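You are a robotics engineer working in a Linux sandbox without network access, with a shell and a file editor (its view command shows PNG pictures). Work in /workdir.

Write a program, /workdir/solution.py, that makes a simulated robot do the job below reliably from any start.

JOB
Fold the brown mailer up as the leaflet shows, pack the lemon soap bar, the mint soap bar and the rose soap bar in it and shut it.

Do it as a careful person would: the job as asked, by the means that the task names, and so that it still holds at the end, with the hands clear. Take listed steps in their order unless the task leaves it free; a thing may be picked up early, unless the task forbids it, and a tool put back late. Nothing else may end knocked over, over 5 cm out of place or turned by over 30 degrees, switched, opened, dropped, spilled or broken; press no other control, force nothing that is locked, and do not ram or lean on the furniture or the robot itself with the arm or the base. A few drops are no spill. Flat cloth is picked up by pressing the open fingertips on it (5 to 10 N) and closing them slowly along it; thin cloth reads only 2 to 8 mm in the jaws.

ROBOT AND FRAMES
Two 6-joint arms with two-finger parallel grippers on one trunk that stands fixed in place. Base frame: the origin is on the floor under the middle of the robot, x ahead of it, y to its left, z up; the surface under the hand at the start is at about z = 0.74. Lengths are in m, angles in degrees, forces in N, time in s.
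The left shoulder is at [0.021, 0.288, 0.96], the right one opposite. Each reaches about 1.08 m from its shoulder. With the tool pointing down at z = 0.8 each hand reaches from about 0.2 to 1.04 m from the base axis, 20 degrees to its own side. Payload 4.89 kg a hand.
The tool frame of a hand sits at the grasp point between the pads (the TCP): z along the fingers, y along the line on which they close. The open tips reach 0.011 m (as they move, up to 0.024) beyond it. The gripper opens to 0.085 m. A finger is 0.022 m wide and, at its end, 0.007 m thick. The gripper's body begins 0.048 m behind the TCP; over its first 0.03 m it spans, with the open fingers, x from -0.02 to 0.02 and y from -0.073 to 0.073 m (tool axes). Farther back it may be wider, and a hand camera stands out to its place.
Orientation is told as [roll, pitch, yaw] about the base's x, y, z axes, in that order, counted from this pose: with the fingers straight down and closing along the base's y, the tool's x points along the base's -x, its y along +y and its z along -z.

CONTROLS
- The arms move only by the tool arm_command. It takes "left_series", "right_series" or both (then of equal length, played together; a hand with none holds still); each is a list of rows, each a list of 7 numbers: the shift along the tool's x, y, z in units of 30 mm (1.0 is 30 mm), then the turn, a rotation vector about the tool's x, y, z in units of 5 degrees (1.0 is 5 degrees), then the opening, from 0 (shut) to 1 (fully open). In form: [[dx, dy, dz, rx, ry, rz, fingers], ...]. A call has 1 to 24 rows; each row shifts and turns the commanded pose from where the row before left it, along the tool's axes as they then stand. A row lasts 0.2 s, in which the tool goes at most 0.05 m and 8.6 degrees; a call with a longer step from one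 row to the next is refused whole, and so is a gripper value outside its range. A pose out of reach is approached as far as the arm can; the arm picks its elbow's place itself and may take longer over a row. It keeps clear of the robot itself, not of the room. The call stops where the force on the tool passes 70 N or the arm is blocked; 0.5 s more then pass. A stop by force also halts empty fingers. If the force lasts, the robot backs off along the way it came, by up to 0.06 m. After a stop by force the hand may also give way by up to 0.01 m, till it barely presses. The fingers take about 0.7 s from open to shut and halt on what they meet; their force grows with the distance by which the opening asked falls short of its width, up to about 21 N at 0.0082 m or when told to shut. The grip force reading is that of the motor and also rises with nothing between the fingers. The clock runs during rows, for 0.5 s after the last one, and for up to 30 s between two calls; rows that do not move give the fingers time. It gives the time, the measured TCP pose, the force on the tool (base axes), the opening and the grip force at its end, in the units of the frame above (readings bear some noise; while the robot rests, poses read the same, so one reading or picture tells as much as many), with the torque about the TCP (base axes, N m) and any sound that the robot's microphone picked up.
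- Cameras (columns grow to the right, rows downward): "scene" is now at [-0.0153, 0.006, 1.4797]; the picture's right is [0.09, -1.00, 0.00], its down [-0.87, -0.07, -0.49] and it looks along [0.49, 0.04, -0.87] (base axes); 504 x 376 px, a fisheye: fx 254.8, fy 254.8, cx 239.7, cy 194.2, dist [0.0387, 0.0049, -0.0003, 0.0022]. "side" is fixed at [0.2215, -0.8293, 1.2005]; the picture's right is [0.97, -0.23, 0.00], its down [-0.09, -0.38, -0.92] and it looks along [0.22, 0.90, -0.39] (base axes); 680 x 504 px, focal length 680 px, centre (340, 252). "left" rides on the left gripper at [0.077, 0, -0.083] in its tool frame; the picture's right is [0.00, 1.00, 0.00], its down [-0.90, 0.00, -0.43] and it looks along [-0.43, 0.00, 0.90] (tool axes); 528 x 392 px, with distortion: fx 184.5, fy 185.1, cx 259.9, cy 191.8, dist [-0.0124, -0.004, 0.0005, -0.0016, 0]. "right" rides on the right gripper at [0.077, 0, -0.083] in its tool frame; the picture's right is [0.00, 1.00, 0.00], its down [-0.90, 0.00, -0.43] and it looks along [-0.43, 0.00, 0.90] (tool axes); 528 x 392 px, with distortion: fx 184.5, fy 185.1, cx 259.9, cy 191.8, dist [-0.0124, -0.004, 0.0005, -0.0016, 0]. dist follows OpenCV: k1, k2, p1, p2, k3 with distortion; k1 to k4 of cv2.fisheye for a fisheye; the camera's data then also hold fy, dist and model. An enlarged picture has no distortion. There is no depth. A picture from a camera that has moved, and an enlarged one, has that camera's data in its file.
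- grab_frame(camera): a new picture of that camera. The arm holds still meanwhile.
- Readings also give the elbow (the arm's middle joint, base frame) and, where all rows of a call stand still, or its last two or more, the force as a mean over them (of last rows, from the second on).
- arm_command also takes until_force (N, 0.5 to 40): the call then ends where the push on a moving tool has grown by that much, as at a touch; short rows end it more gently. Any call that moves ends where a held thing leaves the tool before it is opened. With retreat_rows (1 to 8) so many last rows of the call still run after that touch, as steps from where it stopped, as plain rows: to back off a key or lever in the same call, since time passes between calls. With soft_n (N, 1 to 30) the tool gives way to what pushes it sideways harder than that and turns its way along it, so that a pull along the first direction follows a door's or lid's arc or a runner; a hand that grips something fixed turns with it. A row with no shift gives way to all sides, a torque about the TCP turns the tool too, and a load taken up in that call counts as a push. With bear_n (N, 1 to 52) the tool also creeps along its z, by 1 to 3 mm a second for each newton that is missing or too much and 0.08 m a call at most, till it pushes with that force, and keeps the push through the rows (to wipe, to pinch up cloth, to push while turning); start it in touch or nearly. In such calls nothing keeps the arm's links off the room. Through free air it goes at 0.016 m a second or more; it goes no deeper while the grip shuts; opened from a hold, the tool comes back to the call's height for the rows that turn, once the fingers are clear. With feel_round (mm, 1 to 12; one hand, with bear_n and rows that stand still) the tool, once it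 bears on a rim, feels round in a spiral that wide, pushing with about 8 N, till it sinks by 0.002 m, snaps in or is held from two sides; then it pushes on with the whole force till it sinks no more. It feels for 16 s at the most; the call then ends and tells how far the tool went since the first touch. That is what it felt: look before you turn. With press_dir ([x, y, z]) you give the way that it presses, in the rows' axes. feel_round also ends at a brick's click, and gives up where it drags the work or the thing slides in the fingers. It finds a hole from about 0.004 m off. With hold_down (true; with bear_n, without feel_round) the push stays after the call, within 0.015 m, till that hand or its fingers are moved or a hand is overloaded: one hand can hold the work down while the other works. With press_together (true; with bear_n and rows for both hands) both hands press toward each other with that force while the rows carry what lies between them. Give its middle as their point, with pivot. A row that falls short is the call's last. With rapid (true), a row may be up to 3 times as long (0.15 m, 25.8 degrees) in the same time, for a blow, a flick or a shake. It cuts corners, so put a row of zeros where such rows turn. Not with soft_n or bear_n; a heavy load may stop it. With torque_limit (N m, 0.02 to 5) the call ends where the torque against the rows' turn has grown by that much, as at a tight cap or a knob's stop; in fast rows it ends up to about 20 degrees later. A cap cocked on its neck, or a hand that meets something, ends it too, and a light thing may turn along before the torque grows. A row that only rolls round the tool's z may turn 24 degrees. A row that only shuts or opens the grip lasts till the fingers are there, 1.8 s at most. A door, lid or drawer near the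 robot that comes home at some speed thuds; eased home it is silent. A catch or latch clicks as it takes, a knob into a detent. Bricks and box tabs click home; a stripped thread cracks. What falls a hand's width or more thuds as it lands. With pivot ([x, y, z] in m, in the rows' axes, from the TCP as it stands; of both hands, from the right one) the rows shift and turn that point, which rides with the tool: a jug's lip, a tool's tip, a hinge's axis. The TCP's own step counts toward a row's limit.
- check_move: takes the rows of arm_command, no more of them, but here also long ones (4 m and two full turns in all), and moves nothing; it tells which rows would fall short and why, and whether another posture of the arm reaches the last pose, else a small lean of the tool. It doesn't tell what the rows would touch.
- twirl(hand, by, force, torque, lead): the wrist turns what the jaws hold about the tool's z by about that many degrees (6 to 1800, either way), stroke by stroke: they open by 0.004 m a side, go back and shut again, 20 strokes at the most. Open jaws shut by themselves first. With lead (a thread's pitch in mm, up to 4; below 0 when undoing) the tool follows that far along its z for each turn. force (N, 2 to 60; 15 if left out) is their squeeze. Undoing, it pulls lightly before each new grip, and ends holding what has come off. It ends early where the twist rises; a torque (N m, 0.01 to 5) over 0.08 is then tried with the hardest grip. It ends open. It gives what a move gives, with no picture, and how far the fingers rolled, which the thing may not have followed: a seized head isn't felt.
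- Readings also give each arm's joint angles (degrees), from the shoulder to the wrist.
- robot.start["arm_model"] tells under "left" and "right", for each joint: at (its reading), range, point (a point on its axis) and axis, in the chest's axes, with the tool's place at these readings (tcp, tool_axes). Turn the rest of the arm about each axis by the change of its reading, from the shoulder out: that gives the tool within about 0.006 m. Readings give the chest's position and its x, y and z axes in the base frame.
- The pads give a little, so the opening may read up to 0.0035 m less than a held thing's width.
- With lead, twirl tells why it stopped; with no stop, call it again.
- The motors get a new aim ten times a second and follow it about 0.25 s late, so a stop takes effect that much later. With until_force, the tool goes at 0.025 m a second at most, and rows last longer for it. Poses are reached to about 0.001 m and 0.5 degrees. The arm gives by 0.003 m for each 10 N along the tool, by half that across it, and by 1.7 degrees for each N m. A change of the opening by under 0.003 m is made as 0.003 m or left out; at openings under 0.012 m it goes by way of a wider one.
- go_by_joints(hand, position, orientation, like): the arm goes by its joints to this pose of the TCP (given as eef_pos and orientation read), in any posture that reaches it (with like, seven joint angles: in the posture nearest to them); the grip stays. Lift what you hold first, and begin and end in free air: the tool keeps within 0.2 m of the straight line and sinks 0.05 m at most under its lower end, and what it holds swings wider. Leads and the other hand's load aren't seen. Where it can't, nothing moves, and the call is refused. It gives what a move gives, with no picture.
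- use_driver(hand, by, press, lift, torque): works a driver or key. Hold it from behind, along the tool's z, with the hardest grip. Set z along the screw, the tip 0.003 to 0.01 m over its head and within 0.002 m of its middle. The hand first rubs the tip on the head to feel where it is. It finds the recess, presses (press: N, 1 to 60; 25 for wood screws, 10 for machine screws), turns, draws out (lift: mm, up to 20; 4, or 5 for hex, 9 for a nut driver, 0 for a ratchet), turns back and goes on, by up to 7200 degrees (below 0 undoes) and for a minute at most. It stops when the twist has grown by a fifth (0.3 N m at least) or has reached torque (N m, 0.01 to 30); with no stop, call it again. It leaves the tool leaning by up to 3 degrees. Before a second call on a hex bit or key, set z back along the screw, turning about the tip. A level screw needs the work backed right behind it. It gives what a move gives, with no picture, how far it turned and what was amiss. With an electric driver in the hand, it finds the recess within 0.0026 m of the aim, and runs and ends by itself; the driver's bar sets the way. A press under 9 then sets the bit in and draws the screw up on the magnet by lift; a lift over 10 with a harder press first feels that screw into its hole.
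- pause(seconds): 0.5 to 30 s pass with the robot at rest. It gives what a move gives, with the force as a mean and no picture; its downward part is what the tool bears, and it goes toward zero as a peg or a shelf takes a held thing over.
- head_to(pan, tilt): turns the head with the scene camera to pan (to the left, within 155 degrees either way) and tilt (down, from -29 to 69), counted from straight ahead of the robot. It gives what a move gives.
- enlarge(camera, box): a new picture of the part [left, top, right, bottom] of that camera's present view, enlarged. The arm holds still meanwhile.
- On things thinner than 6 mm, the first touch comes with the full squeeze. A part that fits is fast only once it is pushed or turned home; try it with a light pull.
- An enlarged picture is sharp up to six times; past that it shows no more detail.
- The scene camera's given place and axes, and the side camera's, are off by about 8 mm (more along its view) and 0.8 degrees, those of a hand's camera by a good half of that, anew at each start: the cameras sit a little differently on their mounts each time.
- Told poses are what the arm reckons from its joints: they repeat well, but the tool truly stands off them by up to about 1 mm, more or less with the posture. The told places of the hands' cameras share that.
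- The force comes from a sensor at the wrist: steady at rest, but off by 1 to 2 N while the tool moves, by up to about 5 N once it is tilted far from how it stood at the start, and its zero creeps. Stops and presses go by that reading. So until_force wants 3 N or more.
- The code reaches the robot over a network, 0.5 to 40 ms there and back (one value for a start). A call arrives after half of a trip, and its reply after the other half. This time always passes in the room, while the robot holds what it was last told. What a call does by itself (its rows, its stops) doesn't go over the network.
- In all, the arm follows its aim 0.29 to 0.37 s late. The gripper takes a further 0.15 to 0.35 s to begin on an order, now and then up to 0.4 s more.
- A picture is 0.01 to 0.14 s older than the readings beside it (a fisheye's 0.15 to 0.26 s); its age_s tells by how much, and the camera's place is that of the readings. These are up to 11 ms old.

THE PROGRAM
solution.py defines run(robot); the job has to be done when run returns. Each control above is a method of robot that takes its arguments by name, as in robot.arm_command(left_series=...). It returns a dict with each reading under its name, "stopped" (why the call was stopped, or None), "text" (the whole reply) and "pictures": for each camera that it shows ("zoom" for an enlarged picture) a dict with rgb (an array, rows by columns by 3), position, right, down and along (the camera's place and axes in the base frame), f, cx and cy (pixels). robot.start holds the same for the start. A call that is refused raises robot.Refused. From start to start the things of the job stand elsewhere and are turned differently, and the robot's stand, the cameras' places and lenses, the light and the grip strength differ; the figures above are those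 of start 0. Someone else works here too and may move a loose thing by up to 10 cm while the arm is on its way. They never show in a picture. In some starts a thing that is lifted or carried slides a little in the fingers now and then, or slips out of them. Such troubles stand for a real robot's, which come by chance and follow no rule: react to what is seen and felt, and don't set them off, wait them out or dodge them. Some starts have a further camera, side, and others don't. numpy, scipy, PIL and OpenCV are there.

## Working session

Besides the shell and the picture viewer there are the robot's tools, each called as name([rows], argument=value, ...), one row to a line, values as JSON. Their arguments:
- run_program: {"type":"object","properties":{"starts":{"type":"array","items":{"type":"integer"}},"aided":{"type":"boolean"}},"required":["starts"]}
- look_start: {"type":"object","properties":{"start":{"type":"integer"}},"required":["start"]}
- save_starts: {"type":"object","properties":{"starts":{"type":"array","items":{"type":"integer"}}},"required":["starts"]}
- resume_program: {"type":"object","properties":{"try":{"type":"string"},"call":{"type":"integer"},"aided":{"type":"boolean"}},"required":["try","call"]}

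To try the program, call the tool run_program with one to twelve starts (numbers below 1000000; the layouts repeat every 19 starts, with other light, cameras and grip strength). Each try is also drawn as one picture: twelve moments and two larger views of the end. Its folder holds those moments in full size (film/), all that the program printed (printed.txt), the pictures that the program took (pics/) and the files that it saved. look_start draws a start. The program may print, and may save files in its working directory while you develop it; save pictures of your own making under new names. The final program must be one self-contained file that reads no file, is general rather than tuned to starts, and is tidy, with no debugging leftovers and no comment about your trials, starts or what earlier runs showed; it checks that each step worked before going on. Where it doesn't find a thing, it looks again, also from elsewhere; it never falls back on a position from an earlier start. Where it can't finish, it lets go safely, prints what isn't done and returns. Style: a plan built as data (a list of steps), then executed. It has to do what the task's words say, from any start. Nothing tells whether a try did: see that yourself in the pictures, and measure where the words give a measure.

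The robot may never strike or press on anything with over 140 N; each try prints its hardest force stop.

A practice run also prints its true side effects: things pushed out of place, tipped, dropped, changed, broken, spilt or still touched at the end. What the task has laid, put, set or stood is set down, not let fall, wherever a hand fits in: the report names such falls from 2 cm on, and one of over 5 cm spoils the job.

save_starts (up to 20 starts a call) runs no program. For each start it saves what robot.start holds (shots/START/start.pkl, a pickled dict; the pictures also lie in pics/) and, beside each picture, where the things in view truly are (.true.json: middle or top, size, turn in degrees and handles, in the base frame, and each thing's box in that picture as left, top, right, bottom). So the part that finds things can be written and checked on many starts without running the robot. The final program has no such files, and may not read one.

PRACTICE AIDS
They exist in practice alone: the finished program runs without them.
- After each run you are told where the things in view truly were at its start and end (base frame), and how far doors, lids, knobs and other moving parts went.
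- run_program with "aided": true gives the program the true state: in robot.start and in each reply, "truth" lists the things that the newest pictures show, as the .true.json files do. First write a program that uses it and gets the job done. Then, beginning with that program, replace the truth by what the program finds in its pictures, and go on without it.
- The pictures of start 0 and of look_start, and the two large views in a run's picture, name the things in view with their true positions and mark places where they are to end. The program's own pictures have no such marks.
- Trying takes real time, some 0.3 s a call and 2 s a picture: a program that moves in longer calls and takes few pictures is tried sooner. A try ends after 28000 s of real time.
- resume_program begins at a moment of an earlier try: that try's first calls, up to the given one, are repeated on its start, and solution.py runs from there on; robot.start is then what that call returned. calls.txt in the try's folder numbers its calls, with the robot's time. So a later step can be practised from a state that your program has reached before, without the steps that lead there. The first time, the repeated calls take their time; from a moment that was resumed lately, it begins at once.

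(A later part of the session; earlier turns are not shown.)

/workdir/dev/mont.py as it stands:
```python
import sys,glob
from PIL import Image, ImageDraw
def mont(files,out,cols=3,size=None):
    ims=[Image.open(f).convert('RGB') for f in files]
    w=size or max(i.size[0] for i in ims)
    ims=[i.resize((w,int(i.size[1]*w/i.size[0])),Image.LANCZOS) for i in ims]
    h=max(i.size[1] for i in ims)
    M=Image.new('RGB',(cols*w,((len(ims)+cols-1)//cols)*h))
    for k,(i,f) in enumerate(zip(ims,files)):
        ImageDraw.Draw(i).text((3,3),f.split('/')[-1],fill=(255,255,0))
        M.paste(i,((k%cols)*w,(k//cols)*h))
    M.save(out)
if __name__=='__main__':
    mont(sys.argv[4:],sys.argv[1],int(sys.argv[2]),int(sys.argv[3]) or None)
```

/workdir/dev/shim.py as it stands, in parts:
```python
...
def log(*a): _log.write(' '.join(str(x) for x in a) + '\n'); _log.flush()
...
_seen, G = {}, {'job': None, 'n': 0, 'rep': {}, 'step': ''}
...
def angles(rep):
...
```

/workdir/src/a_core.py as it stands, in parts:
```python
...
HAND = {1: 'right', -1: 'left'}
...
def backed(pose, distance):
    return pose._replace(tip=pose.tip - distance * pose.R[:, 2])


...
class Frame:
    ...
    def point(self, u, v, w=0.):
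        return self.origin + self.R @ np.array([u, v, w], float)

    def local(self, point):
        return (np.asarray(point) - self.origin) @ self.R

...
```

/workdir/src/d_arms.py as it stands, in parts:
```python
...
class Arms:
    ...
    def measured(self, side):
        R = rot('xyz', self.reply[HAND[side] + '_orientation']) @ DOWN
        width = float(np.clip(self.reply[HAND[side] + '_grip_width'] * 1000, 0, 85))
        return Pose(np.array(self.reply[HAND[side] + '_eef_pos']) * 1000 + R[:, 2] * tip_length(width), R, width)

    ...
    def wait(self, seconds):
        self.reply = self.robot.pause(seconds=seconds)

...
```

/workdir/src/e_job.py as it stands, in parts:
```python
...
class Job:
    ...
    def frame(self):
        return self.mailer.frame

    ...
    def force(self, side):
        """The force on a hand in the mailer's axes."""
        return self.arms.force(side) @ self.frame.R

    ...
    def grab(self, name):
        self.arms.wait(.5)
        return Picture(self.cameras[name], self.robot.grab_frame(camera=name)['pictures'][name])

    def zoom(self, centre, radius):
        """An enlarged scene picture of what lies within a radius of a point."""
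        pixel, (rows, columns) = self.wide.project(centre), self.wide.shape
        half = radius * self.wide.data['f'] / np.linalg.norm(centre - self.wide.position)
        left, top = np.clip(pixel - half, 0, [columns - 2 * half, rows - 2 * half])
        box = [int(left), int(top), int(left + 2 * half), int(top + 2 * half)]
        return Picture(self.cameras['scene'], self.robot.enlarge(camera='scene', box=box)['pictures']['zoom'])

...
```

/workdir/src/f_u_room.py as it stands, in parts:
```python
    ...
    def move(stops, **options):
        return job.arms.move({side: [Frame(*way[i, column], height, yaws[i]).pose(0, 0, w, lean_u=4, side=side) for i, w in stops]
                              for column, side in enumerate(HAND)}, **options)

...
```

```bash
cd /workdir; for d in runs/06[57]_* runs/071_*; do awk '/^== 3/{f=1} /^== 4/{f=0} f' $d/log.txt | grep -E "TF=(8[0-9]|9[0-9])" | head -1 | sed "s|^|$d |"; done; grep -n "^ *8[4-9]\|^ *9[0-1]" runs/071_start81/calls.txt | cut -c1-200; ls runs/071_start81/film; for s in 58 89 91; do echo; echo START $s; awk '/^== 12/{f=1} /^== 15/{f=0} f' runs/071_start$s/log.txt | cut -c1-200; done
```

```text
runs/065_start38  76 r -9.2,214.4,37.0 F 2,-1,10 w2.7 | TF=89
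runs/065_start40  76 l 10.0,214.8,37.4 F -2,-1,11 w2.7 | TF=90
runs/065_start41  76 r -11.1,214.3,36.5 F 1,-0,9 w2.7 | TF=89
runs/065_start43  82 l 10.5,215.0,37.7 F -1,0,8 w3.2 | TF=90
runs/065_start46  76 l 10.2,214.4,37.4 F 0,-0,10 w3.2 | TF=89
runs/065_start47  81 r -10.9,214.6,38.0 F 3,1,12 w2.7 | TF=90
runs/065_start49  76 r -9.6,214.6,36.7 F 2,2,7 w2.7 | TF=90
runs/065_start50  67 l 9.2,214.5,37.3 F -2,-0,9 w2.7 | TF=90
runs/065_start52  76 l 10.8,214.4,35.8 F -1,0,11 w2.9 | TF=90
runs/065_start53  76 l 9.7,214.5,36.5 F -1,-0,9 w2.7 | TF=90
runs/065_start54  76 l 10.2,215.3,37.2 F -3,0,13 w2.8 | TF=90
runs/065_start55  76 r -10.8,214.2,36.1 F 1,1,9 w2.7 | TF=90
runs/067_start41  76 r -10.1,214.2,36.8 F 1,-1,10 w3.2 | TF=88
runs/067_start53  90 l 10.3,214.9,36.2 F -1,2,9 w2.7 | TF=90
runs/067_start58  76 r -10.2,214.3,37.3 F 3,-2,10 w2.9 | TF=89
runs/067_start61  76 l 10.8,214.5,36.5 F -3,0,9 w2.9 | TF=90
runs/067_start64  76 r -10.1,214.6,37.3 F -0,0,9 w3.3 | TF=89
runs/067_start67  76 l 9.9,214.6,36.8 F -1,-1,12 w2.7 | TF=90
runs/067_start70  132 l 10.1,214.5,37.3 F -2,-0,11 w3.3 | TF=89
runs/067_start75  104 l 9.7,215.3,36.5 F -3,-0,9 w2.9 | TF=90
runs/071_start58  77 r -10.2,214.1,37.3 F 3,0,12 w2.9 | TF=90
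runs/071_start78  76 l 10.3,214.5,36.7 F -2,1,10 w2.7 | TF=90
runs/071_start81  85 l 10.4,213.9,39.4 F -2,1,15 w28.1 | TF=88
runs/071_start89  140 l 10.8,214.8,36.6 F -2,0,10 w3.2 | TF=89
runs/071_start90  76 l 9.8,214.4,37.2 F -2,-0,10 w2.9 | TF=89
runs/071_start91  99 l 10.3,214.5,37.3 F 1,-1,9 w2.9 | TF=89
runs/071_start92  76 l 10.2,214.4,37.1 F -1,0,10 w2.8 | TF=90
runs/071_start94  105 l 10.5,214.3,37.6 F -2,-1,11 w2.8 | TF=90
84:84 158.8 s arm_command
85:85 163.4 s arm_command
86:86 166.1 s arm_command
87:87 170.2 s arm_command
88:88 173.2 s arm_command
89:89 177.4 s arm_command
90:90 180.5 s arm_command
91:91 180.5 s enlarge
00_0s.png
01_27s.png
02_41s.png
03_70s.png
04_99s.png
05_124s.png
06_163s.png
07_191s.png
08_243s.png
09_308s.png
10_361s.png
11_434s.png

START 58
== 12 pack the lemon soap bar (call 223, 485 s)
  carry -1 (42.0, -10) yaw -54 [[-256, 153, 260, -54], [-180, 153, 260, -54], [-180, -25, 260, -54], [-165, -15, 260, -106]] tight 638 0.2s
 224 l -246.1,144.8,79.1 F 0,0,-0 w58.7 | 
  bar 226 lemon 0.23 at [-255.9  152.5   52. ] err [ 0.   1.1 -1. ]
  carry -1 (42.0, -10) yaw -54 [[-255, 152, 260, -54], [-180, 152, 260, -54], [-180, -25, 260, -54], [-165, -15, 260, -106]] tight 734 0.2s
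 227 l -249.7,147.1,52.3 F -0,0,-0 w58.7 | 
   (228 stopped in row 2 (left hand): the force on the tool changed by as much as w)
 228 l -256.0,151.9,12.0 F -0,0,0 w58.7 | lemo(-206,192,8/59)
!! Trouble while trying to pack the lemon soap bar: the fingers do not get round the lemon bar
 231 l -245.3,143.9,81.0 F -1,0,-1 w78.8 | lemo(-200,198,8/58)
  fit 234 share 0.86 at [ 373.4   48.3 -106. ] err [ 0.4 -0.3  0. ] l2 tf-2 rlw-1 llw0 0.1s
  bar 236 lemon 0.28 at [-201.2  200.8   58. ] err [3.  0.3 0. ]
  bar 236 mint 0.40 at [269.8  67.7  79. ] err [ 0.   1.3 -1. ]
  bar 236 rose 0.24 at [232.3 394.   16. ] err [0.  2.3 3. ]
  carry -1 (42.0, -10) yaw -48 [[-201, 200, 260, -48], [-180, 200, 260, -48], [-180, -24, 260, -48], [-165, -15, 260, -106]] tight 3 0.2s
 237 l -189.4,193.8,78.3 F 0,1,0 w59.8 | 
  bar 239 lemon 0.23 at [-200.7  198.9   58. ] err [1.  0.3 0. ]
  carry -1 (42.0, -10) yaw -48 [[-200, 198, 260, -48], [-180, 198, 260, -48], [-180, -24, 260, -48], [-165, -15, 260, -106]] tight 3 0.2s
 240 l -193.2,194.0,52.3 F -0,1,0 w59.8 | 
 241 l -199.6,197.6,7.2 F -0,0,-0 w59.8 | 
 242 l -199.0,198.8,8.1 F -0,0,-1 w42.1 | lemo(-199,199,11/58)
 243 l -164.8,-15.8,260.4 F -1,1,-1 w42.1 | lemo(-165,-16,263/0)
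  fit 244 share 0.87 at [ 373.5   48.2 -106.1] err [ 0.5 -0.2  0.1] l1 tf-1 rlw0 llw1 0.1s
 245 l -25.3,2.8,86.4 F -1,1,-1 w42.1 | lemo(-25,3,89/0)
 246 l -25.3,2.9,9.0 F -0,1,-0 w42.1 | lemo(-25,3,12/0)
 247 l -25.6,2.6,33.0 F -0,1,-1 w47.2 | 
 248 l -16.2,2.9,39.0 F 0,0,-2 | lemo(-52,5,11/-4)
  bar 252 lemon 0.21 at [-52.6   5.6  -4.9] err [ 0.5  0.2 -1. ]
== 13 pack the mint soap bar (call 253, 543 s)
  carry 1 (42.0, -10) yaw -27 [[269, 67, 36, -27], [220, 67, 36, -27], [220, -24, 36, -27], [165, -14, 86, -106]] tight 0 0.1s
 254 r 281.6,65.0,79.3 F 0,-0,-0 w59.0 | 
  bar 256 mint 0.28 at [269.4  68.9  79.1] err [ 1.   1.3 -1. ]
  carry 1 (42.0, -10) yaw -27 [[269, 68, 36, -27], [220, 68, 36, -27], [220, -24, 36, -27], [165, -14, 86, -106]] tight 0 0.0s
 257 r 277.1,67.3,52.3 F 1,-0,-0 w59.0 | 
 258 r 269.4,68.3,8.2 F 1,-1,0 w59.0 | 
 259 r 268.9,68.6,8.8 F 1,-0,-0 w42.1 | 
 260 r 164.9,-15.2,87.3 F 2,-1,-1 w42.1 | mint(165,-18,89/-1)
  fit 261 share 0.85 at [ 373.5   48.4 -106. ] err [ 0.6 -0.1  0.3] l1 tf-0 rlw0 llw1 0.1s
 262 r 25.4,3.9,87.7 F 1,-0,0 w42.1 | mint(26,3,89/0)
   (263 stopped in row 3 (right hand): the force on the tool changed by as much as )
 263 r 25.4,4.1,10.5 F 1,-1,1 w42.1 | mint(26,3,12/0)
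 264 r 26.1,4.2,33.7 F 1,-1,-0 w46.8 | 
 265 r 16.7,3.6,40.3 F 1,-0,0 | mint(52,5,11/4)
  bar 269 mint 0.34 at [51.5  5.4  4. ] err [0.5 0.4 0. ]
== 14 pack the rose soap bar (call 270, 575 s)
  carry 1 (42.0, -10) yaw -90 [[232, 393, 36, -90], [219, 393, 36, -90], [219, -24, 36, -90], [164, -14, 86, -106]] tight 24 0.0s
 271 r 236.2,382.2,79.4 F 1,-1,1 w59.0 | 
  bar 273 rose 0.26 at [234.1 395.4  13. ] err [1.  0.3 0. ]
  carry 1 (42.0, -10) yaw -93 [[234, 395, 36, -93], [234, 395, 36, -106], [234, -25, 36, -106], [164, -14, 86, -106]] tight 25 0.0s
 274 r 235.7,388.5,52.4 F 1,-1,0 w59.0 | 
 275 r 234.0,395.6,8.7 F 1,-1,0 w59.0 | 
 276 r 233.8,395.8,9.2 F 1,-1,-0 w42.1 | rose(234,394,11/13)
 277 r 165.8,-14.6,88.2 F 1,-1,-0 w42.1 | rose(165,-17,91/0/t1)
  fit 278 share 0.85 at [ 373.6   48.4 -106. ] err [ 0.6 -0.1  0.3] l1 tf-1 rlw-1 llw1 0.1s
 279 r 0.3,4.1,87.1 F 1,-0,0 w42.1 | rose(-0,2,89/0)
 280 r 0.6,3.9,15.5 F 1,-0,-0 w42.1 | rose(1,3,18/0)
 281 r 0.6,3.9,34.7 F 1,-1,-0 w47.2 | rose(1,3,11/0)
  bar 285 rose 0.31 at [-0.8  2.9  1. ] err [0.6 1.4 1. ]

START 89
== 12 pack the lemon soap bar (call 284, 612 s)
  carry -1 (42.0, -10) yaw -39 [[-261, 201, 36, -39], [-261, 201, 36, -39], [-260, -25, 36, -39], [-165, -15, 86, -92]] tight 12 0.1s
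 285 l -251.3,194.0,78.1 F 1,0,-0 w59.5 | 
  bar 287 lemon 0.26 at [-263.9  200.5   53.4] err [0.  1.1 0. ]
  carry -1 (42.0, -10) yaw -39 [[-263, 200, 36, -39], [-263, 200, 36, -39], [-260, -25, 36, -39], [-165, -15, 86, -92]] tight 6 0.0s
 288 l -256.8,195.7,51.3 F 1,0,-0 w59.5 | lemo(-245,171,9/54)
 289 l -263.3,200.1,6.8 F 0,-1,-0 w59.5 | lemo(-211,119,8/54)
 290 l -263.7,200.5,6.8 F 1,-0,-0 w33.6 | 
!! Trouble while trying to pack the lemon soap bar: the lemon bar is not between the fingers
 293 l -253.3,193.3,75.0 F 1,-0,-1 w53.6 | 
  fit 296 share 0.88 at [345.3  30.3 -92.4] err [-0.7 -0.3 -0.6] l2 tf-3 rlw1 llw0 0.1s
  bar 298 lemon 0.26 at [-211.1  120.1   56.4] err [1.  0.3 2. ]
  bar 298 mint 0.29 at [217.6 257.9  68.4] err [-2.   3.3  0. ]
  bar 298 rose 0.33 at [252.4  43.2  23.4] err [1.  0.3 1. ]
  carry -1 (42.0, -10) yaw -216 [[-211, 120, 36, -216], [-211, 120, 36, -216], [-211, -24, 36, -216], [-165, -15, 86, -92]] tight 0 0.2s
 299 l -222.0,126.8,77.7 F -0,0,1 w59.2 | 
  bar 301 lemon 0.27 at [-210.1  119.2   56.4] err [ 0.  -0.7  2. ]
  carry -1 (42.0, -10) yaw -216 [[-210, 119, 36, -216], [-210, 119, 36, -216], [-210, -25, 36, -216], [-165, -15, 86, -92]] tight 0 0.1s
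 302 l -217.6,123.0,51.4 F -0,0,2 w59.2 | 
 303 l -210.5,118.6,6.5 F -0,1,1 w59.2 | 
 304 l -210.2,118.9,7.9 F -0,1,0 w42.0 | lemo(-212,119,11/55)
 305 l -166.2,-15.2,86.6 F 1,-0,-1 w42.0 | M-0.7,0.0/0.1 lemo(-166,-17,90/-1)
  fit 306 share 0.88 at [345.4  30.3 -92.4] err [-0.8 -0.1  0.2] l2 tf-3 rlw0 llw-0 0.1s
 307 l -27.0,3.2,86.3 F -0,-1,-1 w42.0 | lemo(-27,2,90/-1)
 308 l -26.9,3.1,9.0 F 0,-0,-0 w42.0 | lemo(-27,2,12/-1)
 309 l -26.6,3.4,34.1 F 0,0,-0 w47.3 | 
 310 l -17.0,2.9,40.1 F 0,-0,-0 | lemo(-54,3,11/-4)
 314 l -201.0,-30.3,199.3 F 0,-0,0 | M-0.8,-0.8/-0.6
  bar 314 lemon 0.22 at [-53.2   3.8  -3.6] err [ 0.4 -0.7  0. ]
== 13 pack the mint soap bar (call 315, 672 s)
  carry 1 (42.0, -10) yaw -24 [[217, 258, 86, -24], [217, 258, 86, -92], [217, -25, 86, -92], [165, -15, 86, -92]] tight 179 0.2s
 316 r 227.8,253.6,77.3 F 0,-1,1 w58.8 | 
  bar 318 mint 0.31 at [220.1 261.2  68.4] err [1.  0.3 0. ]
  carry 1 (42.0, -10) yaw -24 [[220, 261, 86, -24], [220, 261, 86, -92], [220, -25, 86, -92], [165, -15, 86, -92]] tight 313 0.1s
 319 r 226.3,259.3,51.1 F -0,-1,-0 w58.8 | 
 320 r 219.0,262.4,6.3 F 0,-0,0 w58.8 | 
 321 r 218.7,262.0,7.9 F 0,-1,-1 w42.0 | 
 322 r 164.3,-14.7,85.2 F 0,-0,-0 w42.0 | mint(164,-17,88/0)
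  fit 323 share 0.90 at [345.3  30.2 -92.4] err [-1.1  0.  -0.3] l2 tf-3 rlw0 llw0 0.1s
 324 r 24.9,4.7,86.2 F 0,-0,0 w42.0 | mint(25,2,89/0)
 325 r 25.3,5.0,8.5 F 0,-0,1 w42.0 | M-1.0,-0.1/-0.1 mint(25,3,12/0)
 326 r 25.6,4.7,32.9 F 0,-1,1 w47.3 | 
 327 r 15.1,4.6,39.4 F 0,-0,0 | mint(52,5,11/3)
 331 r 199.7,-29.5,198.3 F -0,-0,-0 | M-0.8,0.1/-0.6
  bar 331 mint 0.33 at [52.8  6.2  5.4] err [ 1.3 -0.8  2. ]
== 14 pack the rose soap bar (call 332, 705 s)
  carry 1 (42.0, -10) yaw -249 [[252, 43, 86, -249], [260, 43, 86, -172], [260, -25, 86, -172], [165, -14, 86, -92]] tight 109 0.2s
 334 r 246.6,55.0,77.9 F 0,-0,2 w59.2 | 
  bar 336 rose 0.36 at [254.3  43.6  23.4] err [ 1.  -1.7  1. ]
  carry 1 (42.0, -10) yaw -249 [[254, 43, 86, -249], [259, 43, 86, -172], [260, -25, 86, -172], [165, -14, 86, -92]] tight 101 0.1s
 337 r 250.9,50.9,51.0 F 1,1,1 w59.2 | 
 338 r 254.1,44.3,7.5 F 0,0,1 w59.2 | 
 339 r 253.9,44.3,7.7 F 1,0,0 w42.0 | rose(254,45,11/22)
 341 r 164.4,-15.0,86.4 F 1,-0,-0 w42.0 | rose(164,-15,89/-1)
  fit 342 share 0.89 at [345.2  30.3 -92.4] err [-0.9  0.1 -0.3] l2 tf-3 rlw1 llw0 0.1s
 343 r -0.6,3.5,85.7 F 0,-0,0 w42.0 | rose(-1,4,89/-1)
   (344 stopped in row 2 (right hand): the force on the tool changed by as much as )
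 344 r 0.1,3.5,15.2 F 0,-0,1 w42.0 | M-0.9,-0.1/-0.1 rose(0,4,18/-1)
 345 r -0.9,4.6,34.5 F 1,-1,-0 w47.3 | rose(0,3,11/1)
 349 r 199.0,-30.6,199.3 F 0,0,0 | M-0.6,0.2/-0.6
  bar 349 rose 0.33 at [-0.2  5.  -0.6] err [ 2.2  0.3 -2. ]

START 91
== 12 pack the lemon soap bar (call 243, 508 s)
  carry -1 (42.0, -10) yaw 3 [[-265, 177, 86, 3], [-265, 177, 86, -8], [-259, -24, 86, -8], [-164, -14, 86, -88]] tight 20 0.2s
 244 l -252.6,177.4,78.1 F 0,0,0 w59.0 | 
  bar 246 lemon 0.12 at [-265.2  177.7  -88. ] err [0.  1.7 1. ]
  carry -1 (42.0, -10) yaw 3 [[-265, 177, 86, 3], [-265, 177, 86, -8], [-259, -24, 86, -8], [-164, -14, 86, -88]] tight 20 0.1s
 247 l -257.9,177.5,51.9 F 0,0,0 w59.0 | 
 248 l -265.3,176.9,7.4 F 0,-0,-0 w59.0 | 
 249 l -265.1,176.8,8.7 F 0,0,-1 w42.1 | lemo(-263,177,11/-88)
   (250 stopped in row 6 (left hand): the held thing left the tool; the commanded p)
!! Trouble while trying to pack the lemon soap bar: stopped in row 6 (left hand): the held thing left the tool
 251 r 340.1,72.9,278.5 F 0,-1,-0 | lemo(-260,185,8/-87)
  fit 256 share 0.92 at [340.7  18.5 -89. ] err [1.5 0.3 0. ] l2 tf-2 rlw1 llw1 0.1s
  bar 258 lemon 0.27 at [-260.9  185.8  -85. ] err [1.  0.5 2. ]
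  bar 258 mint 0.21 at [176.3 134.3 -13. ] err [0.  0.5 2. ]
  bar 258 rose 0.24 at [183.9 228.2 -25. ] err [-1.   0.5  0. ]
  carry -1 (42.0, -10) yaw 6 [[-260, 185, 86, 6], [-260, 185, 86, -9], [-260, -24, 86, -9], [-165, -14, 86, -89]] tight 38 0.1s
 259 l -248.4,187.2,78.9 F 0,0,0 w59.8 | 
  bar 261 lemon 0.11 at [-260.9  184.8  -85. ] err [0.  0.5 2. ]
  carry -1 (42.0, -10) yaw 6 [[-260, 184, 86, 6], [-260, 184, 86, -9], [-260, -24, 86, -9], [-165, -14, 86, -89]] tight 38 0.2s
 262 l -252.6,185.4,53.1 F 0,0,0 w59.8 | 
 263 l -260.5,184.7,8.6 F 0,0,0 w59.8 | 
 264 l -260.9,185.3,9.4 F 0,0,-1 w42.1 | lemo(-260,186,11/-85)
 265 l -165.2,-14.9,87.2 F -0,-0,-1 w42.1 | lemo(-165,-15,88/0)
  fit 266 share 0.92 at [340.6  18.3 -89.2] err [1.3 0.8 0.1] l2 tf-3 rlw0 llw0 0.1s
 267 l -25.6,3.6,87.4 F -0,-0,-1 w42.1 | lemo(-25,3,89/0)
 268 l -25.4,3.8,10.5 F 0,0,0 w42.1 | lemo(-26,4,12/0)
 269 l -25.6,3.5,34.4 F 0,0,0 w46.8 | 
 270 l -15.9,3.8,40.8 F -0,-0,-1 | lemo(-52,6,11/-6)
  bar 274 lemon 0.16 at [-51.9   5.8  -3.8] err [-0.4  0.3  2. ]
== 13 pack the mint soap bar (call 275, 570 s)
  carry 1 (42.0, 35) yaw -102 [[175, 134, 36, -102], [180, 134, 36, -169], [180, -24, 36, -169], [195, -24, 36, -169], [195, -24, 25, -169]] tight 198 0.9s
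 276 r 184.7,175.3,66.7 F 0,-1,2 w59.0 | 
  bar 278 mint 0.39 at [175.8 134.9 -15.8] err [ 0.   0.5 -1. ]
  carry 1 (42.0, 35) yaw -105 [[175, 134, 36, -105], [180, 134, 36, -169], [180, -24, 36, -169], [195, -24, 36, -169], [195, -24, 25, -169]] tight 176 0.1s
 279 r 182.7,159.1,44.2 F 1,-0,1 w59.0 | 
 280 r 175.7,134.9,7.2 F 0,-1,1 w59.0 | 
 281 r 176.0,135.2,7.7 F 0,-1,1 w42.1 | 
 282 r 195.7,-26.0,25.8 F -2,-0,1 w42.1 | mint(197,-25,27/-80)
 283 r 195.8,-25.8,25.8 F -1,-0,1 w42.1 | 
 284 r 196.1,-25.1,6.8 F -0,-1,6 w42.1 | mint(197,-24,8/-80)
  carry 1 (42.0, -10) yaw -169 [[195, -24, 36, -169], [195, -24, 36, -169], [195, -24, 36, -169], [165, -15, 86, -89]] tight 0 0.0s
 286 r 183.4,-27.3,78.7 F 1,-0,-0 w58.7 | 
  bar 288 mint 0.38 at [198.  -24.  -78.8] err [ 0.4 -1.   1. ]
  carry 1 (42.0, -10) yaw -168 [[198, -24, 36, -168], [198, -24, 36, -168], [198, -24, 36, -168], [165, -15, 86, -89]] tight 0 0.0s
 289 r 190.8,-26.0,52.3 F 1,-0,0 w58.7 | 
 290 r 198.5,-24.4,8.4 F 0,-0,1 w58.7 | 
 291 r 198.1,-24.1,9.5 F 1,-0,-1 w42.1 | mint(196,-24,11/-79)
 292 r 165.5,-15.1,87.0 F 0,-1,-1 w42.1 | mint(165,-17,88/0)
  fit 293 share 0.93 at [340.8  18.5 -88.9] err [ 1.6  0.5 -0. ] l2 tf-2 rlw1 llw0 0.1s
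 294 r 26.6,4.6,86.1 F 0,-0,-0 w42.1 | mint(27,3,87/-0)
   (295 stopped in row 3 (right hand): the force on the tool changed by as much as )
 295 r 26.8,4.3,10.4 F 0,-0,0 w42.1 | mint(27,2,12/-0)
 296 r 25.5,3.8,33.6 F 0,-0,-1 w46.8 | 
 297 r 15.6,3.7,39.9 F 2,0,-0 | mint(53,4,11/4)
  bar 301 mint 0.36 at [52.1  4.   4.9] err [-0.2  0.5  1. ]
== 14 pack the rose soap bar (call 302, 623 s)
  carry 1 (42.0, -10) yaw -114 [[184, 227, 36, -114], [220, 227, 36, -88], [220, -24, 36, -88], [165, -15, 86, -88]] tight 0 0.1s
 303 r 178.2,217.2,78.6 F 1,-0,0 w58.7 | 
  bar 305 rose 0.33 at [185.4 228.7 -25.1] err [ 0.  -0.5  0. ]
  carry 1 (42.0, -10) yaw -114 [[185, 228, 36, -114], [220, 228, 36, -88], [220, -24, 36, -88], [165, -15, 86, -88]] tight 0 0.1s
 306 r 181.4,222.0,52.0 F 0,-0,1 w58.7 | 
 307 r 184.7,229.6,7.6 F 1,-0,1 w58.7 | 
 308 r 184.1,228.9,8.5 F 0,-0,-1 w42.1 | 
   (309 stopped in row 16 (right hand): the held thing left the tool; the commanded)
!! Trouble while trying to pack the rose soap bar: stopped in row 16 (right hand): the held thing left the tool
 310 r 174.3,-27.8,147.3 F 0,-0,0 w53.3 | rose(219,-19,8/-0)
  fit 315 share 0.90 at [340.9  18.6 -88.9] err [ 1.6  0.1 -0.1] l2 tf-2 rlw1 llw0 0.1s
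  bar 317 lemon 0.16 at [-51.9   8.1  -1.1] err [2.  0.6 5. ]
  bar 317 lemon 0.16 at [-51.9   8.1  -7.1] err [ 2.   0.6 -1. ]
  bar 317 mint 0.30 at [50.1  6.2  4.9] err [2.  2.6 1. ]
  bar 317 mint 0.31 at [50.1  6.2 -1.1] err [ 2.   2.6 -5. ]
  bar 317 rose 0.33 at [215.7 -18.9  -1.1] err [ 0.   3.6 -1. ]
  carry 1 (42.0, -10) yaw -90 [[215, -18, 36, -90], [215, -18, 36, -90], [215, -24, 36, -90], [165, -14, 86, -88]] tight 0 0.0s
 318 r 215.0,-31.4,79.6 F 1,-1,0 w59.0 | 
  bar 320 rose 0.35 at [218.7 -18.9   1.9] err [0.  0.6 2. ]
  carry 1 (42.0, -10) yaw -87 [[218, -18, 36, -87], [218, -18, 36, -87], [218, -25, 36, -87], [165, -14, 86, -88]] tight 0 0.0s
 321 r 218.7,-25.9,52.9 F 0,0,0 w59.0 | 
 322 r 218.7,-18.7,9.2 F -0,-0,0 w59.0 | 
 323 r 218.8,-18.7,9.9 F 0,-0,-0 w42.1 | rose(218,-19,11/2)
   (324 stopped in row 5 (right hand): the held thing left the tool; the commanded )
!! Trouble while trying to pack the rose soap bar: stopped in row 5 (right hand): the held thing left the tool
 325 r 195.7,-33.0,127.6 F 0,-0,-0 w53.6 | rose(218,-23,8/4)
  fit 330 share 0.93 at [340.7  18.6 -89. ] err [ 1.6  0.3 -0. ] l2 tf-2 rlw1 llw0 0.1s
  bar 332 lemon 0.16 at [-51.9   8.2  -1. ] err [2.  0.6 5. ]
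  bar 332 lemon 0.16 at [-51.9   8.2  -7. ] err [ 2.   0.6 -1. ]
  bar 332 mint 0.30 at [50.1  6.4  5. ] err [2.  2.6 1. ]
  bar 332 mint 0.31 at [50.1  6.4  2. ] err [ 2.   2.6 -2. ]
  bar 332 rose 0.32 at [215.6 -22.6   5. ] err [0.  2.6 1. ]
  carry 1 (42.0, -10) yaw -84 [[215, -22, 36, -84], [215, -22, 36, -84], [215, -25, 36, -84], [165, -15, 86, -88]] tight 0 0.0s
 333 r 217.0,-34.5,79.3 F 1,-0,0 w59.0 | 
  bar 335 rose 0.35 at [217.6 -22.6   5. ] err [0.  0.6 1. ]
  carry 1 (42.0, -10) yaw -84 [[217, -22, 36, -84], [217, -22, 36, -84], [217, -25, 36, -84], [165, -15, 86, -88]] tight 0 0.0s
 336 r 219.3,-29.4,52.9 F 1,-0,1 w59.0 | rose(218,-75,8/4)
 337 r 219.0,-22.3,8.5 F 1,0,0 w59.0 | rose(218,-81,8/4)
 338 r 218.0,-21.4,8.1 F 1,0,0 w33.8 | 
!! Trouble while trying to pack the rose soap bar: the rose bar is not between the fingers
 339 r 219.0,-33.3,77.8 F 1,0,-1 w54.0 | 
  fit 344 share 0.92 at [340.8  18.7 -89. ] err [ 1.7  0.1 -0. ] l2 tf-2 rlw1 llw0 0.1s
  bar 346 lemon 0.15 at [-51.9   8.1  -1. ] err [2.  0.7 5. ]
  bar 346 lemon 0.17 at [-51.9   8.1  -7. ] err [ 2.   0.7 -1. ]
  bar 346 mint 0.30 at [50.1  6.3  5. ] err [2.  2.7 1. ]
  bar 346 mint 0.30 at [50.1  6.3  2. ] err [ 2.   2.7 -2. ]
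  bar 346 rose 0.32 at [216.6 -80.7   5. ] err [0.  1.7 1. ]
  carry 1 (68.0, 0) yaw -174 [[216, -80, 36, -174], [216, -80, 36, -174], [216, -80, 36, -174], [194, -25, 36, -174], [194, -25, 25, -174]] tight 0 0.4s
 347 r 216.2,-80.3,81.6 F -0,-1,1 w85.0 | 
  bar 349 rose 0.37 at [218.6 -80.7   5. ] err [ 0.  -0.3  1. ]
  carry 1 (68.0, 0) yaw -174 [[218, -80, 36, -174], [218, -80, 36, -174], [218, -80, 36, -174], [194, -25, 36, -174], [194, -25, 25, -174]] tight 0 0.0s
 350 r 218.5,-79.8,54.6 F 0,-1,1 w85.0 | 
 351 r 217.9,-80.3,9.3 F 0,-0,1 w85.0 | 
 352 r 218.2,-79.9,11.6 F 1,-1,0 w68.4 | rose(218,-80,13/4)
 353 r 194.7,-24.1,29.4 F 0,-0,0 w68.4 | rose(195,-24,31/4)
 354 r 194.8,-24.9,28.3 F 1,0,0 w68.4 | 
 355 r 194.7,-24.0,9.9 F 1,-0,1 w68.4 | rose(195,-24,12/4)
 356 r 195.0,-24.3,261.9 F 0,-0,0 w85.0 | rose(195,-24,8/4)
  carry 1 (42.0, -10) yaw -84 [[194, -25, 36, -84], [194, -25, 36, -84], [194, -25, 36, -84], [165, -15, 86, -88]] tight 1 0.0s
 357 r 195.8,-37.3,80.2 F 1,-1,1 w58.0 | 
  bar 359 rose 0.35 at [195. -24.   5.] err [0.3 0.3 1. ]
  carry 1 (42.0, -10) yaw -84 [[195, -24, 36, -84], [195, -24, 36, -84], [195, -24, 36, -84], [165, -15, 86, -88]] tight 0 0.0s
 360 r 195.6,-31.3,54.0 F 0,-0,1 w58.0 | 
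 361 r 195.1,-23.8,9.3 F 1,-0,1 w58.0 | 
 362 r 195.3,-23.3,10.7 F 1,-0,-1 w42.5 | rose(195,-24,11/5)
 363 r 164.6,-14.7,88.5 F 1,-0,-1 w42.5 | rose(164,-16,89/-0)
  fit 364 share 0.91 at [340.7  18.5 -88.9] err [ 1.5  0.6 -0. ] l2 tf-2 rlw1 llw0 0.1s
 365 r -0.8,4.0,87.7 F 1,0,-0 w42.5 | rose(-0,3,88/-0)
 366 r -1.0,4.7,16.3 F 0,-0,0 w42.1 | rose(-1,3,16/-0)
 367 r -0.7,4.4,35.3 F 0,-0,0 w47.2 | lemo(-54,6,11/-4) rose(-0,3,11/1)
  bar 371 rose 0.36 at [-0.9  4.   1.9] err [0.7 0.5 1. ]
```

View /workdir/runs/071_start81/film/06_163s.png

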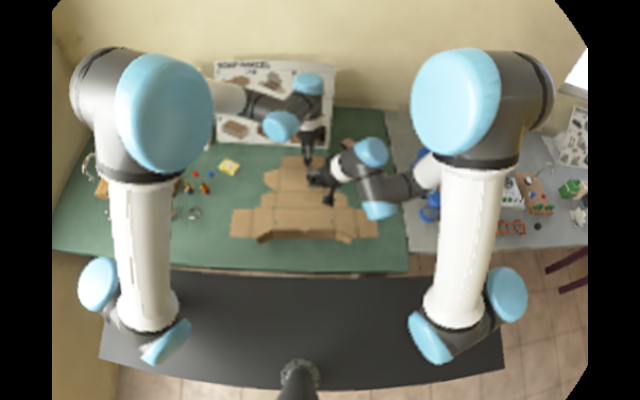

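```bash
cd /workdir; sed -n 80,90p runs/071_start81/calls.txt; ls dev; cat dev/geo.py | head -60
```

```text
80 150.8 s arm_command
81 153.5 s arm_command
82 154.7 s arm_command
83 156.4 s arm_command
84 158.8 s arm_command
85 163.4 s arm_command
86 166.1 s arm_command
87 170.2 s arm_command
88 173.2 s arm_command
89 177.4 s arm_command
90 180.5 s arm_command
a_core.py
b_dbg.py
build
c_walls.py
cam.py
d_ears.py
drift.py
e_side.py
ear.py
ear2.py
ear3.py
f_pack.py
fake.py
g_shut.py
geo.py
ik.py
kin.py
l
lay.py
m
mk
mont.py
old
opt.py
ov.py
pk.py
reg.py
s
shim.py
sub.py
t.py
t2.py
t3.py
t4.py
t5.py
t6.py
t7.py
t8.py
top.py
v1.py
vt.py
x.py
x1.py
x2.py
x3.py
x4.py
x5.py
x6.py
"""offline clearance model, mailer frame in mm"""
import numpy as np, cv2
from scipy.spatial.transform import Rotation as Rot
from scipy.spatial import cKDTree
R0 = np.diag([-1., 1., -1.])
def Rax(ax, d): return Rot.from_rotvec(np.array(ax, float) * np.radians(d)).as_matrix()
Rx = lambda d: Rax([1,0,0], d); Ry = lambda d: Rax([0,1,0], d); Rz = lambda d: Rax([0,0,1], d)
def ori(spin=0, lu=0, lv=0): return Ry(lu) @ Rx(-lv) @ Rz(90 + spin) @ R0
def cs(a): return np.cos(np.radians(a)), np.sin(np.radians(a))
def tiplen(w): return 24 - 56.9 + np.sqrt(57.15 ** 2 - (w / 2 - 5.4) ** 2)
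def fill(poly, d=2.):
    poly = np.array(poly, np.float32); lo, hi = poly.min(0), poly.max(0)
    P = [(x, y) for x in np.arange(lo[0], hi[0], d) for y in np.arange(lo[1], hi[1], d) if cv2.pointPolygonTest(poly, (float(x), float(y)), False) > 0]
    return np.array(P + list(rim(poly, d)))
def rim(poly, d=2.):
    poly = np.array(poly, float); P = []
    for a, b in zip(poly, np.roll(poly, -1, 0)): P += list(np.linspace(a, b, int(np.linalg.norm(b - a) / d) + 2))
    return np.array(P)
def prism(poly, x0, x1, d=3.):
    f, r = fill(poly, d), rim(poly, d)
    return np.vstack([np.c_[np.full(len(f), x), f] for x in (x0, x1)] + [np.c_[np.full(len(r), x), r] for x in np.linspace(x0, x1, int((x1 - x0) / d) + 2)])
_c = {}
def gripper(w):
    """parts: points (x, y, h above the tips)"""
    w = round(w)
    if w in _c: return _c[w]
    a = w / 2; t = tiplen(w); k = w / 85; parts = {}
    for n, s in (('+', 1), ('-', -1)):
        S = lambda p: [(s * y, h) for y, h in p]
        parts['pad' + n] = prism(S([(a, 0), (a + 7, 0), (a + 7, 7), (a + 12.5, 8), (a + 13, 38), (a, 38)]), -11, 11, 2.)
        ky, kh = 62 + 8 * k, t + 68 + 14 * k
        parts['link' + n] = np.vstack([prism(S([(a + 2, 38), (a + 13, 38), (a + 27, 46), (ky, kh), (ky - 4, kh + 10), (30, t + 88), (30, t + 74), (ky - 14, kh), (a + 14, 55), (a + 2, 55)]), -13, 13),
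                                       prism(S([(a + 1, 42), (a + 12, 42), (19, t + 74), (7, t + 74)]), -20, 20)])
    parts['palm'] = prism([(-42, t + 66), (-20, t + 56), (20, t + 56), (42, t + 66), (42, t + 91), (-42, t + 91)], -20, 20, 4.)
    parts['body'] = np.array([(r * np.cos(q), r * np.sin(q), t + h) for h in range(88, 300, 5) for r in ([38] if h < 200 else [45]) for q in np.arange(0, 6.28, .12)])
    parts['block'] = prism([(-18, t + 76), (18, t + 76), (18, t + 123), (-18, t + 123)], -56, -36, 4.)
    parts['cam'] = prism([(-24, t + 78), (24, t + 78), (24, t + 115), (-24, t + 115)], 38, 102, 4.)
    _c[w] = parts; return parts
def place(tip, R, w): return {n: np.array(tip) + (P * [1, 1, -1]) @ R.T for n, P in gripper(w).items()}
WING = [(0, 1.6), (10.4, 4), (26.4, 12.8), (42.4, 27.6), (53.6, 43.6), (53.6, 72.8), (0, 93.6)]
def _def():
    D = {'base': (None, None, None, [(-93, -51.7), (93, -51.7), (93, 51.7), (-93, 51.7)])}
    D['FW'] = ('base', (0, -51.7), (0, -1), [(-91.5, -51.7), (91.5, -51.7), (91.5, -114.5), (-91.5, -114.5)])
    D['BW'] = ('base', (0, 51.7), (0, 1), [(-91.5, 51.7), (91.5, 51.7), (91.5, 114.5), (-91.5, 114.5)])
    D['L'] = ('BW', (0, 114.5), (0, 1), [(-83.5, 114.5), (83.5, 114.5), (83.5, 214.2), (-83.5, 214.2)])
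    D['TF'] = ('L', (0, 214.2), (0, 1), [(-78.5, 214.2), (78.5, 214.2), (78.5, 255), (72, 267), (60, 272.5), (-60, 272.5), (-72, 267), (-78.5, 255)])
    for n, s in (('R', 1), ('L', -1)):
        for m, t, par in (('B', 1, 'BW'), ('F', -1, 'FW')):
            D[n + m + 'E'] = (par, (s * 90, 0), (s, 0), [(s * u, t * v) for u, v in [(90, 55), (139, 55), (139, 98), (115, 112), (90, 112.5)]])
        D[n + 'LW'] = ('L', (s * 82.3, 0), (s, 0), [(s * (82.3 + a), 114.5 + r) for a, r in WING])
        D[n + 'OW'] = ('base', (s * 93, 0), (s, 0), [(s * 93, -53.5), (s * 156.3, -53.5), (s * 156.3, 53.5), (s * 93, 53.5)])
        D[n + 'WT'] = (n + 'OW', (s * 156.3, 0), (s, 0), [(s * 156.3, -50), (s * 163.1, -50), (s * 163.1, 50), (s * 156.3, 50)])
        D[n + 'IW'] = (n + 'WT', (s * 163.1, 0), (s, 0), [(s * u, v) for u, v in [(163.1, -49), (226, -46.5), (226, -9.5), (229.5, -9.5), (229.5, 9.5), (226, 9.5), (226, 46.5), (163.1, 49)]])
    return D
DEF = _def(); PTS = {n: np.c_[fill(d[3]), np.full(len(fill(d[3])), 1.35)] for n, d in DEF.items()}
def xf(n, A):
    par, h, d, _ = DEF[n]
    if par is None: return np.eye(3), np.zeros(3)
    Rp, tp = xf(par, A); h = np.array([*h, 1.35]); R = Rax(np.cross([*d, 0], [0, 0, 1]), A.get(n, 0))
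    return Rp @ R, Rp @ (h - R @ h) + tp
```

```bash
cd /workdir; cat > /tmp/x.py <<'EOF'
def before(job):
    job.arms.aim = {s: job.arms.measured(s) for s in HAND}
    log('start', job.frame.local(job.arms.measured(-1).tip), job.arms.measured(-1).width, job.arms.reply['left_grasp_force'])
    job.grab('left'); job.grab('right'); job.zoom(job.frame.point(0, 214, 30), 70)
    log(angles(G['rep']))
    for i in range(3):
        job.arms.wait(1); log(job.arms.measured(-1).width, job.force(-1), job.force(1), job.arms.reply['left_grasp_force'], angles(job.arms.reply))
    p = job.arms.measured(1)
    job.arms.move({1: [backed(p, 12)]}, step=12)
    job.grab('left'); log(angles(G['rep']))
    job.arms.wait(2)
    job.grab('left'); log(angles(G['rep']))
EOF
dev/build resume=runs/071_start81/s03.pkl last=0 extra=/tmp/x.py
```

```text
resume at call 71
```

resume_program(try="071_start81", call=85, aided=true)

```text
start 81: the program ran to its end; ended at 177 s after 16 calls; force stops 1, the hardest at 70 N; side effects: parcel lid is still touched; parcel flap is still touched; picture: runs/072_start81/film.png
truly, at the start (base frame, m): brown mailer middle [0.362, 0.02, 0.741], turned -64.0 degrees; lemon soap bar middle [0.55, 0.266, 0.748], turned 154.0 degrees; brown mailer inside top [0.365, 0.021, 0.743], turned -64.0 degrees; mint soap bar middle [0.448, -0.294, 0.748], turned 42.0 degrees; rose soap bar middle [0.656, -0.163, 0.748], turned 132.0 degrees; filter housing middle [0.565, -0.403, 0.789], turned -90.0 degrees; silt cartridge middle [0.56, -0.485, 0.783], turned -90.0 degrees; blue button middle [0.52, 0.33, 0.747], turned -90.0 degrees; soap parcel leaflet middle [0.756, 0.124, 0.873], turned -95.0 degrees; red button middle [0.52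, 0.388, 0.747], turned -90.0 degrees; filter housing middle [0.475, -0.403, 0.789], turned -90.0 degrees; red ringed valve middle [0.45, 0.33, 0.774], turned -90.0 degrees; blue ringed valve middle [0.45, 0.388, 0.774], turned -90.0 degrees; mineral cartridge middle [0.48, -0.485, 0.783], turned -90.0 degrees; brown mailer tuck flap middle [0.58, 0.125, 0.741], turned to -0.0 degrees (shut 90.0, open 0.0); brown mailer left lid wing middle [0.464, 0.186, 0.741], turned to 0.0 degrees (shut 90.0, open 0.0)
truly, at the end (base frame, m): brown mailer middle [0.345, 0.001, 0.742], turned -88.0 degrees; lemon soap bar middle [0.55, 0.266, 0.748], turned 154.0 degrees; brown mailer inside top [0.349, 0.001, 0.743], turned -88.0 degrees; mint soap bar middle [0.448, -0.294, 0.748], turned 42.0 degrees; rose soap bar middle [0.656, -0.163, 0.748], turned 132.0 degrees; brown mailer tuck flap middle [0.56, 0.007, 0.769], turned to 87.8 degrees (shut 90.0, open 0.0); brown mailer lid middle [0.51, 0.006, 0.741], turned to 0.0 degrees (shut 90.0, open 0.0); brown mailer back wall middle [0.428, 0.004, 0.741], turned to -0.0 degrees (shut 90.0, open 0.0); brown mailer right lid wing middle [0.512, -0.099, 0.742], turned to 0.4 degrees (shut 90.0, open 0.0); brown mailer right back ear middle [0.43, -0.109, 0.742], turned to 0.4 degrees (shut 90.0, open 0.0); brown mailer left lid wing middle [0.507, 0.111, 0.742], turned to 0.3 degrees (shut 90.0, open 0.0); brown mailer right outer wall middle [0.349, -0.124, 0.742], turned to 0.0 degrees (shut 90.0, open 0.0); brown mailer left back ear middle [0.424, 0.116, 0.742], turned to 0.2 degrees (shut 90.0, open 0.0); brown mailer right wall top middle [0.35, -0.159, 0.742], turned to 0.0 degrees (shut 90.0, open 0.0); brown mailer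 front wall middle [0.294, 0.0, 0.773], turned to 90.5 degrees (shut 90.0, open 0.0); brown mailer right front ear middle [0.287, -0.111, 0.772], turned to -25.3 degrees (shut 90.0, open 0.0)
truly, parts that move: brown mailer tuck flap turns from 90 (shut) to 0 (open) degrees: -0 at the start, -0 to 88.4 on the way, 87.8 at the end; brown mailer left lid wing turns from 90 (shut) to 0 (open) degrees: 0 at the start, 0 to 0.3 on the way, 0.3 at the end; brown mailer back wall turns from 90 (shut) to 0 (open) degrees: -0 at the start, -0 to 0.1 on the way, -0 at the end; brown mailer lid turns from 90 (shut) to 0 (open) degrees: -0 at the start, -0 to 0.2 on the way, 0 at the end; brown mailer left back ear turns from 90 (shut) to 0 (open) degrees: 0 at the start, 0 to 0.2 on the way, 0.2 at the end; brown mailer right back ear turns from 90 (shut) to 0 (open) degrees: 0 at the start, 0 to 0.4 on the way, 0.4 at the end; brown mailer left outer wall turns from 90 (shut) to 0 (open) degrees: -0 at the start, -0 to 0.1 on the way, 0.1 at the end; brown mailer right lid wing turns from 90 (shut) to 0 (open) degrees: 0 at the start, 0 to 0.4 on the way, 0.4 at the end
```

```bash
cd /workdir; cat runs/072_start81/log.txt; ls runs/072_start81/pics; python3 dev/mont.py /tmp/m.png 2 700 $(ls runs/072_start81/pics/*.png | grep -v scene | tail -5 | head -4)
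```

```text
start [  9.9 214.1  39.5] 28.1 25.3
FW=90 M0.4,1.2/0.2 TF=88 lemo(-259,212,8/63) mint(298,97,8/-49) rose(172,308,8/41)
28.1 [-1.7  1.2 15. ] [-0.  -0.7 31.2] 25.6 
28.1 [-1.5  1.1 15.2] [-0.  -0.7 31. ] 25.4 
28.1 [-1.6  1.3 14.9] [-0.  -0.4 31.1] 25.7 
 82 r 23.7,130.9,5.7 F -6,4,9 | RFE=-25


ALL FW=90 RFE=-25 TF=88
END 176.6
109_scene.json
109_scene.png
111_left.json
111_left.png
113_right.json
113_right.png
114_zoom.json
114_zoom.png
120_left.json
120_left.png
124_left.json
124_left.png
```

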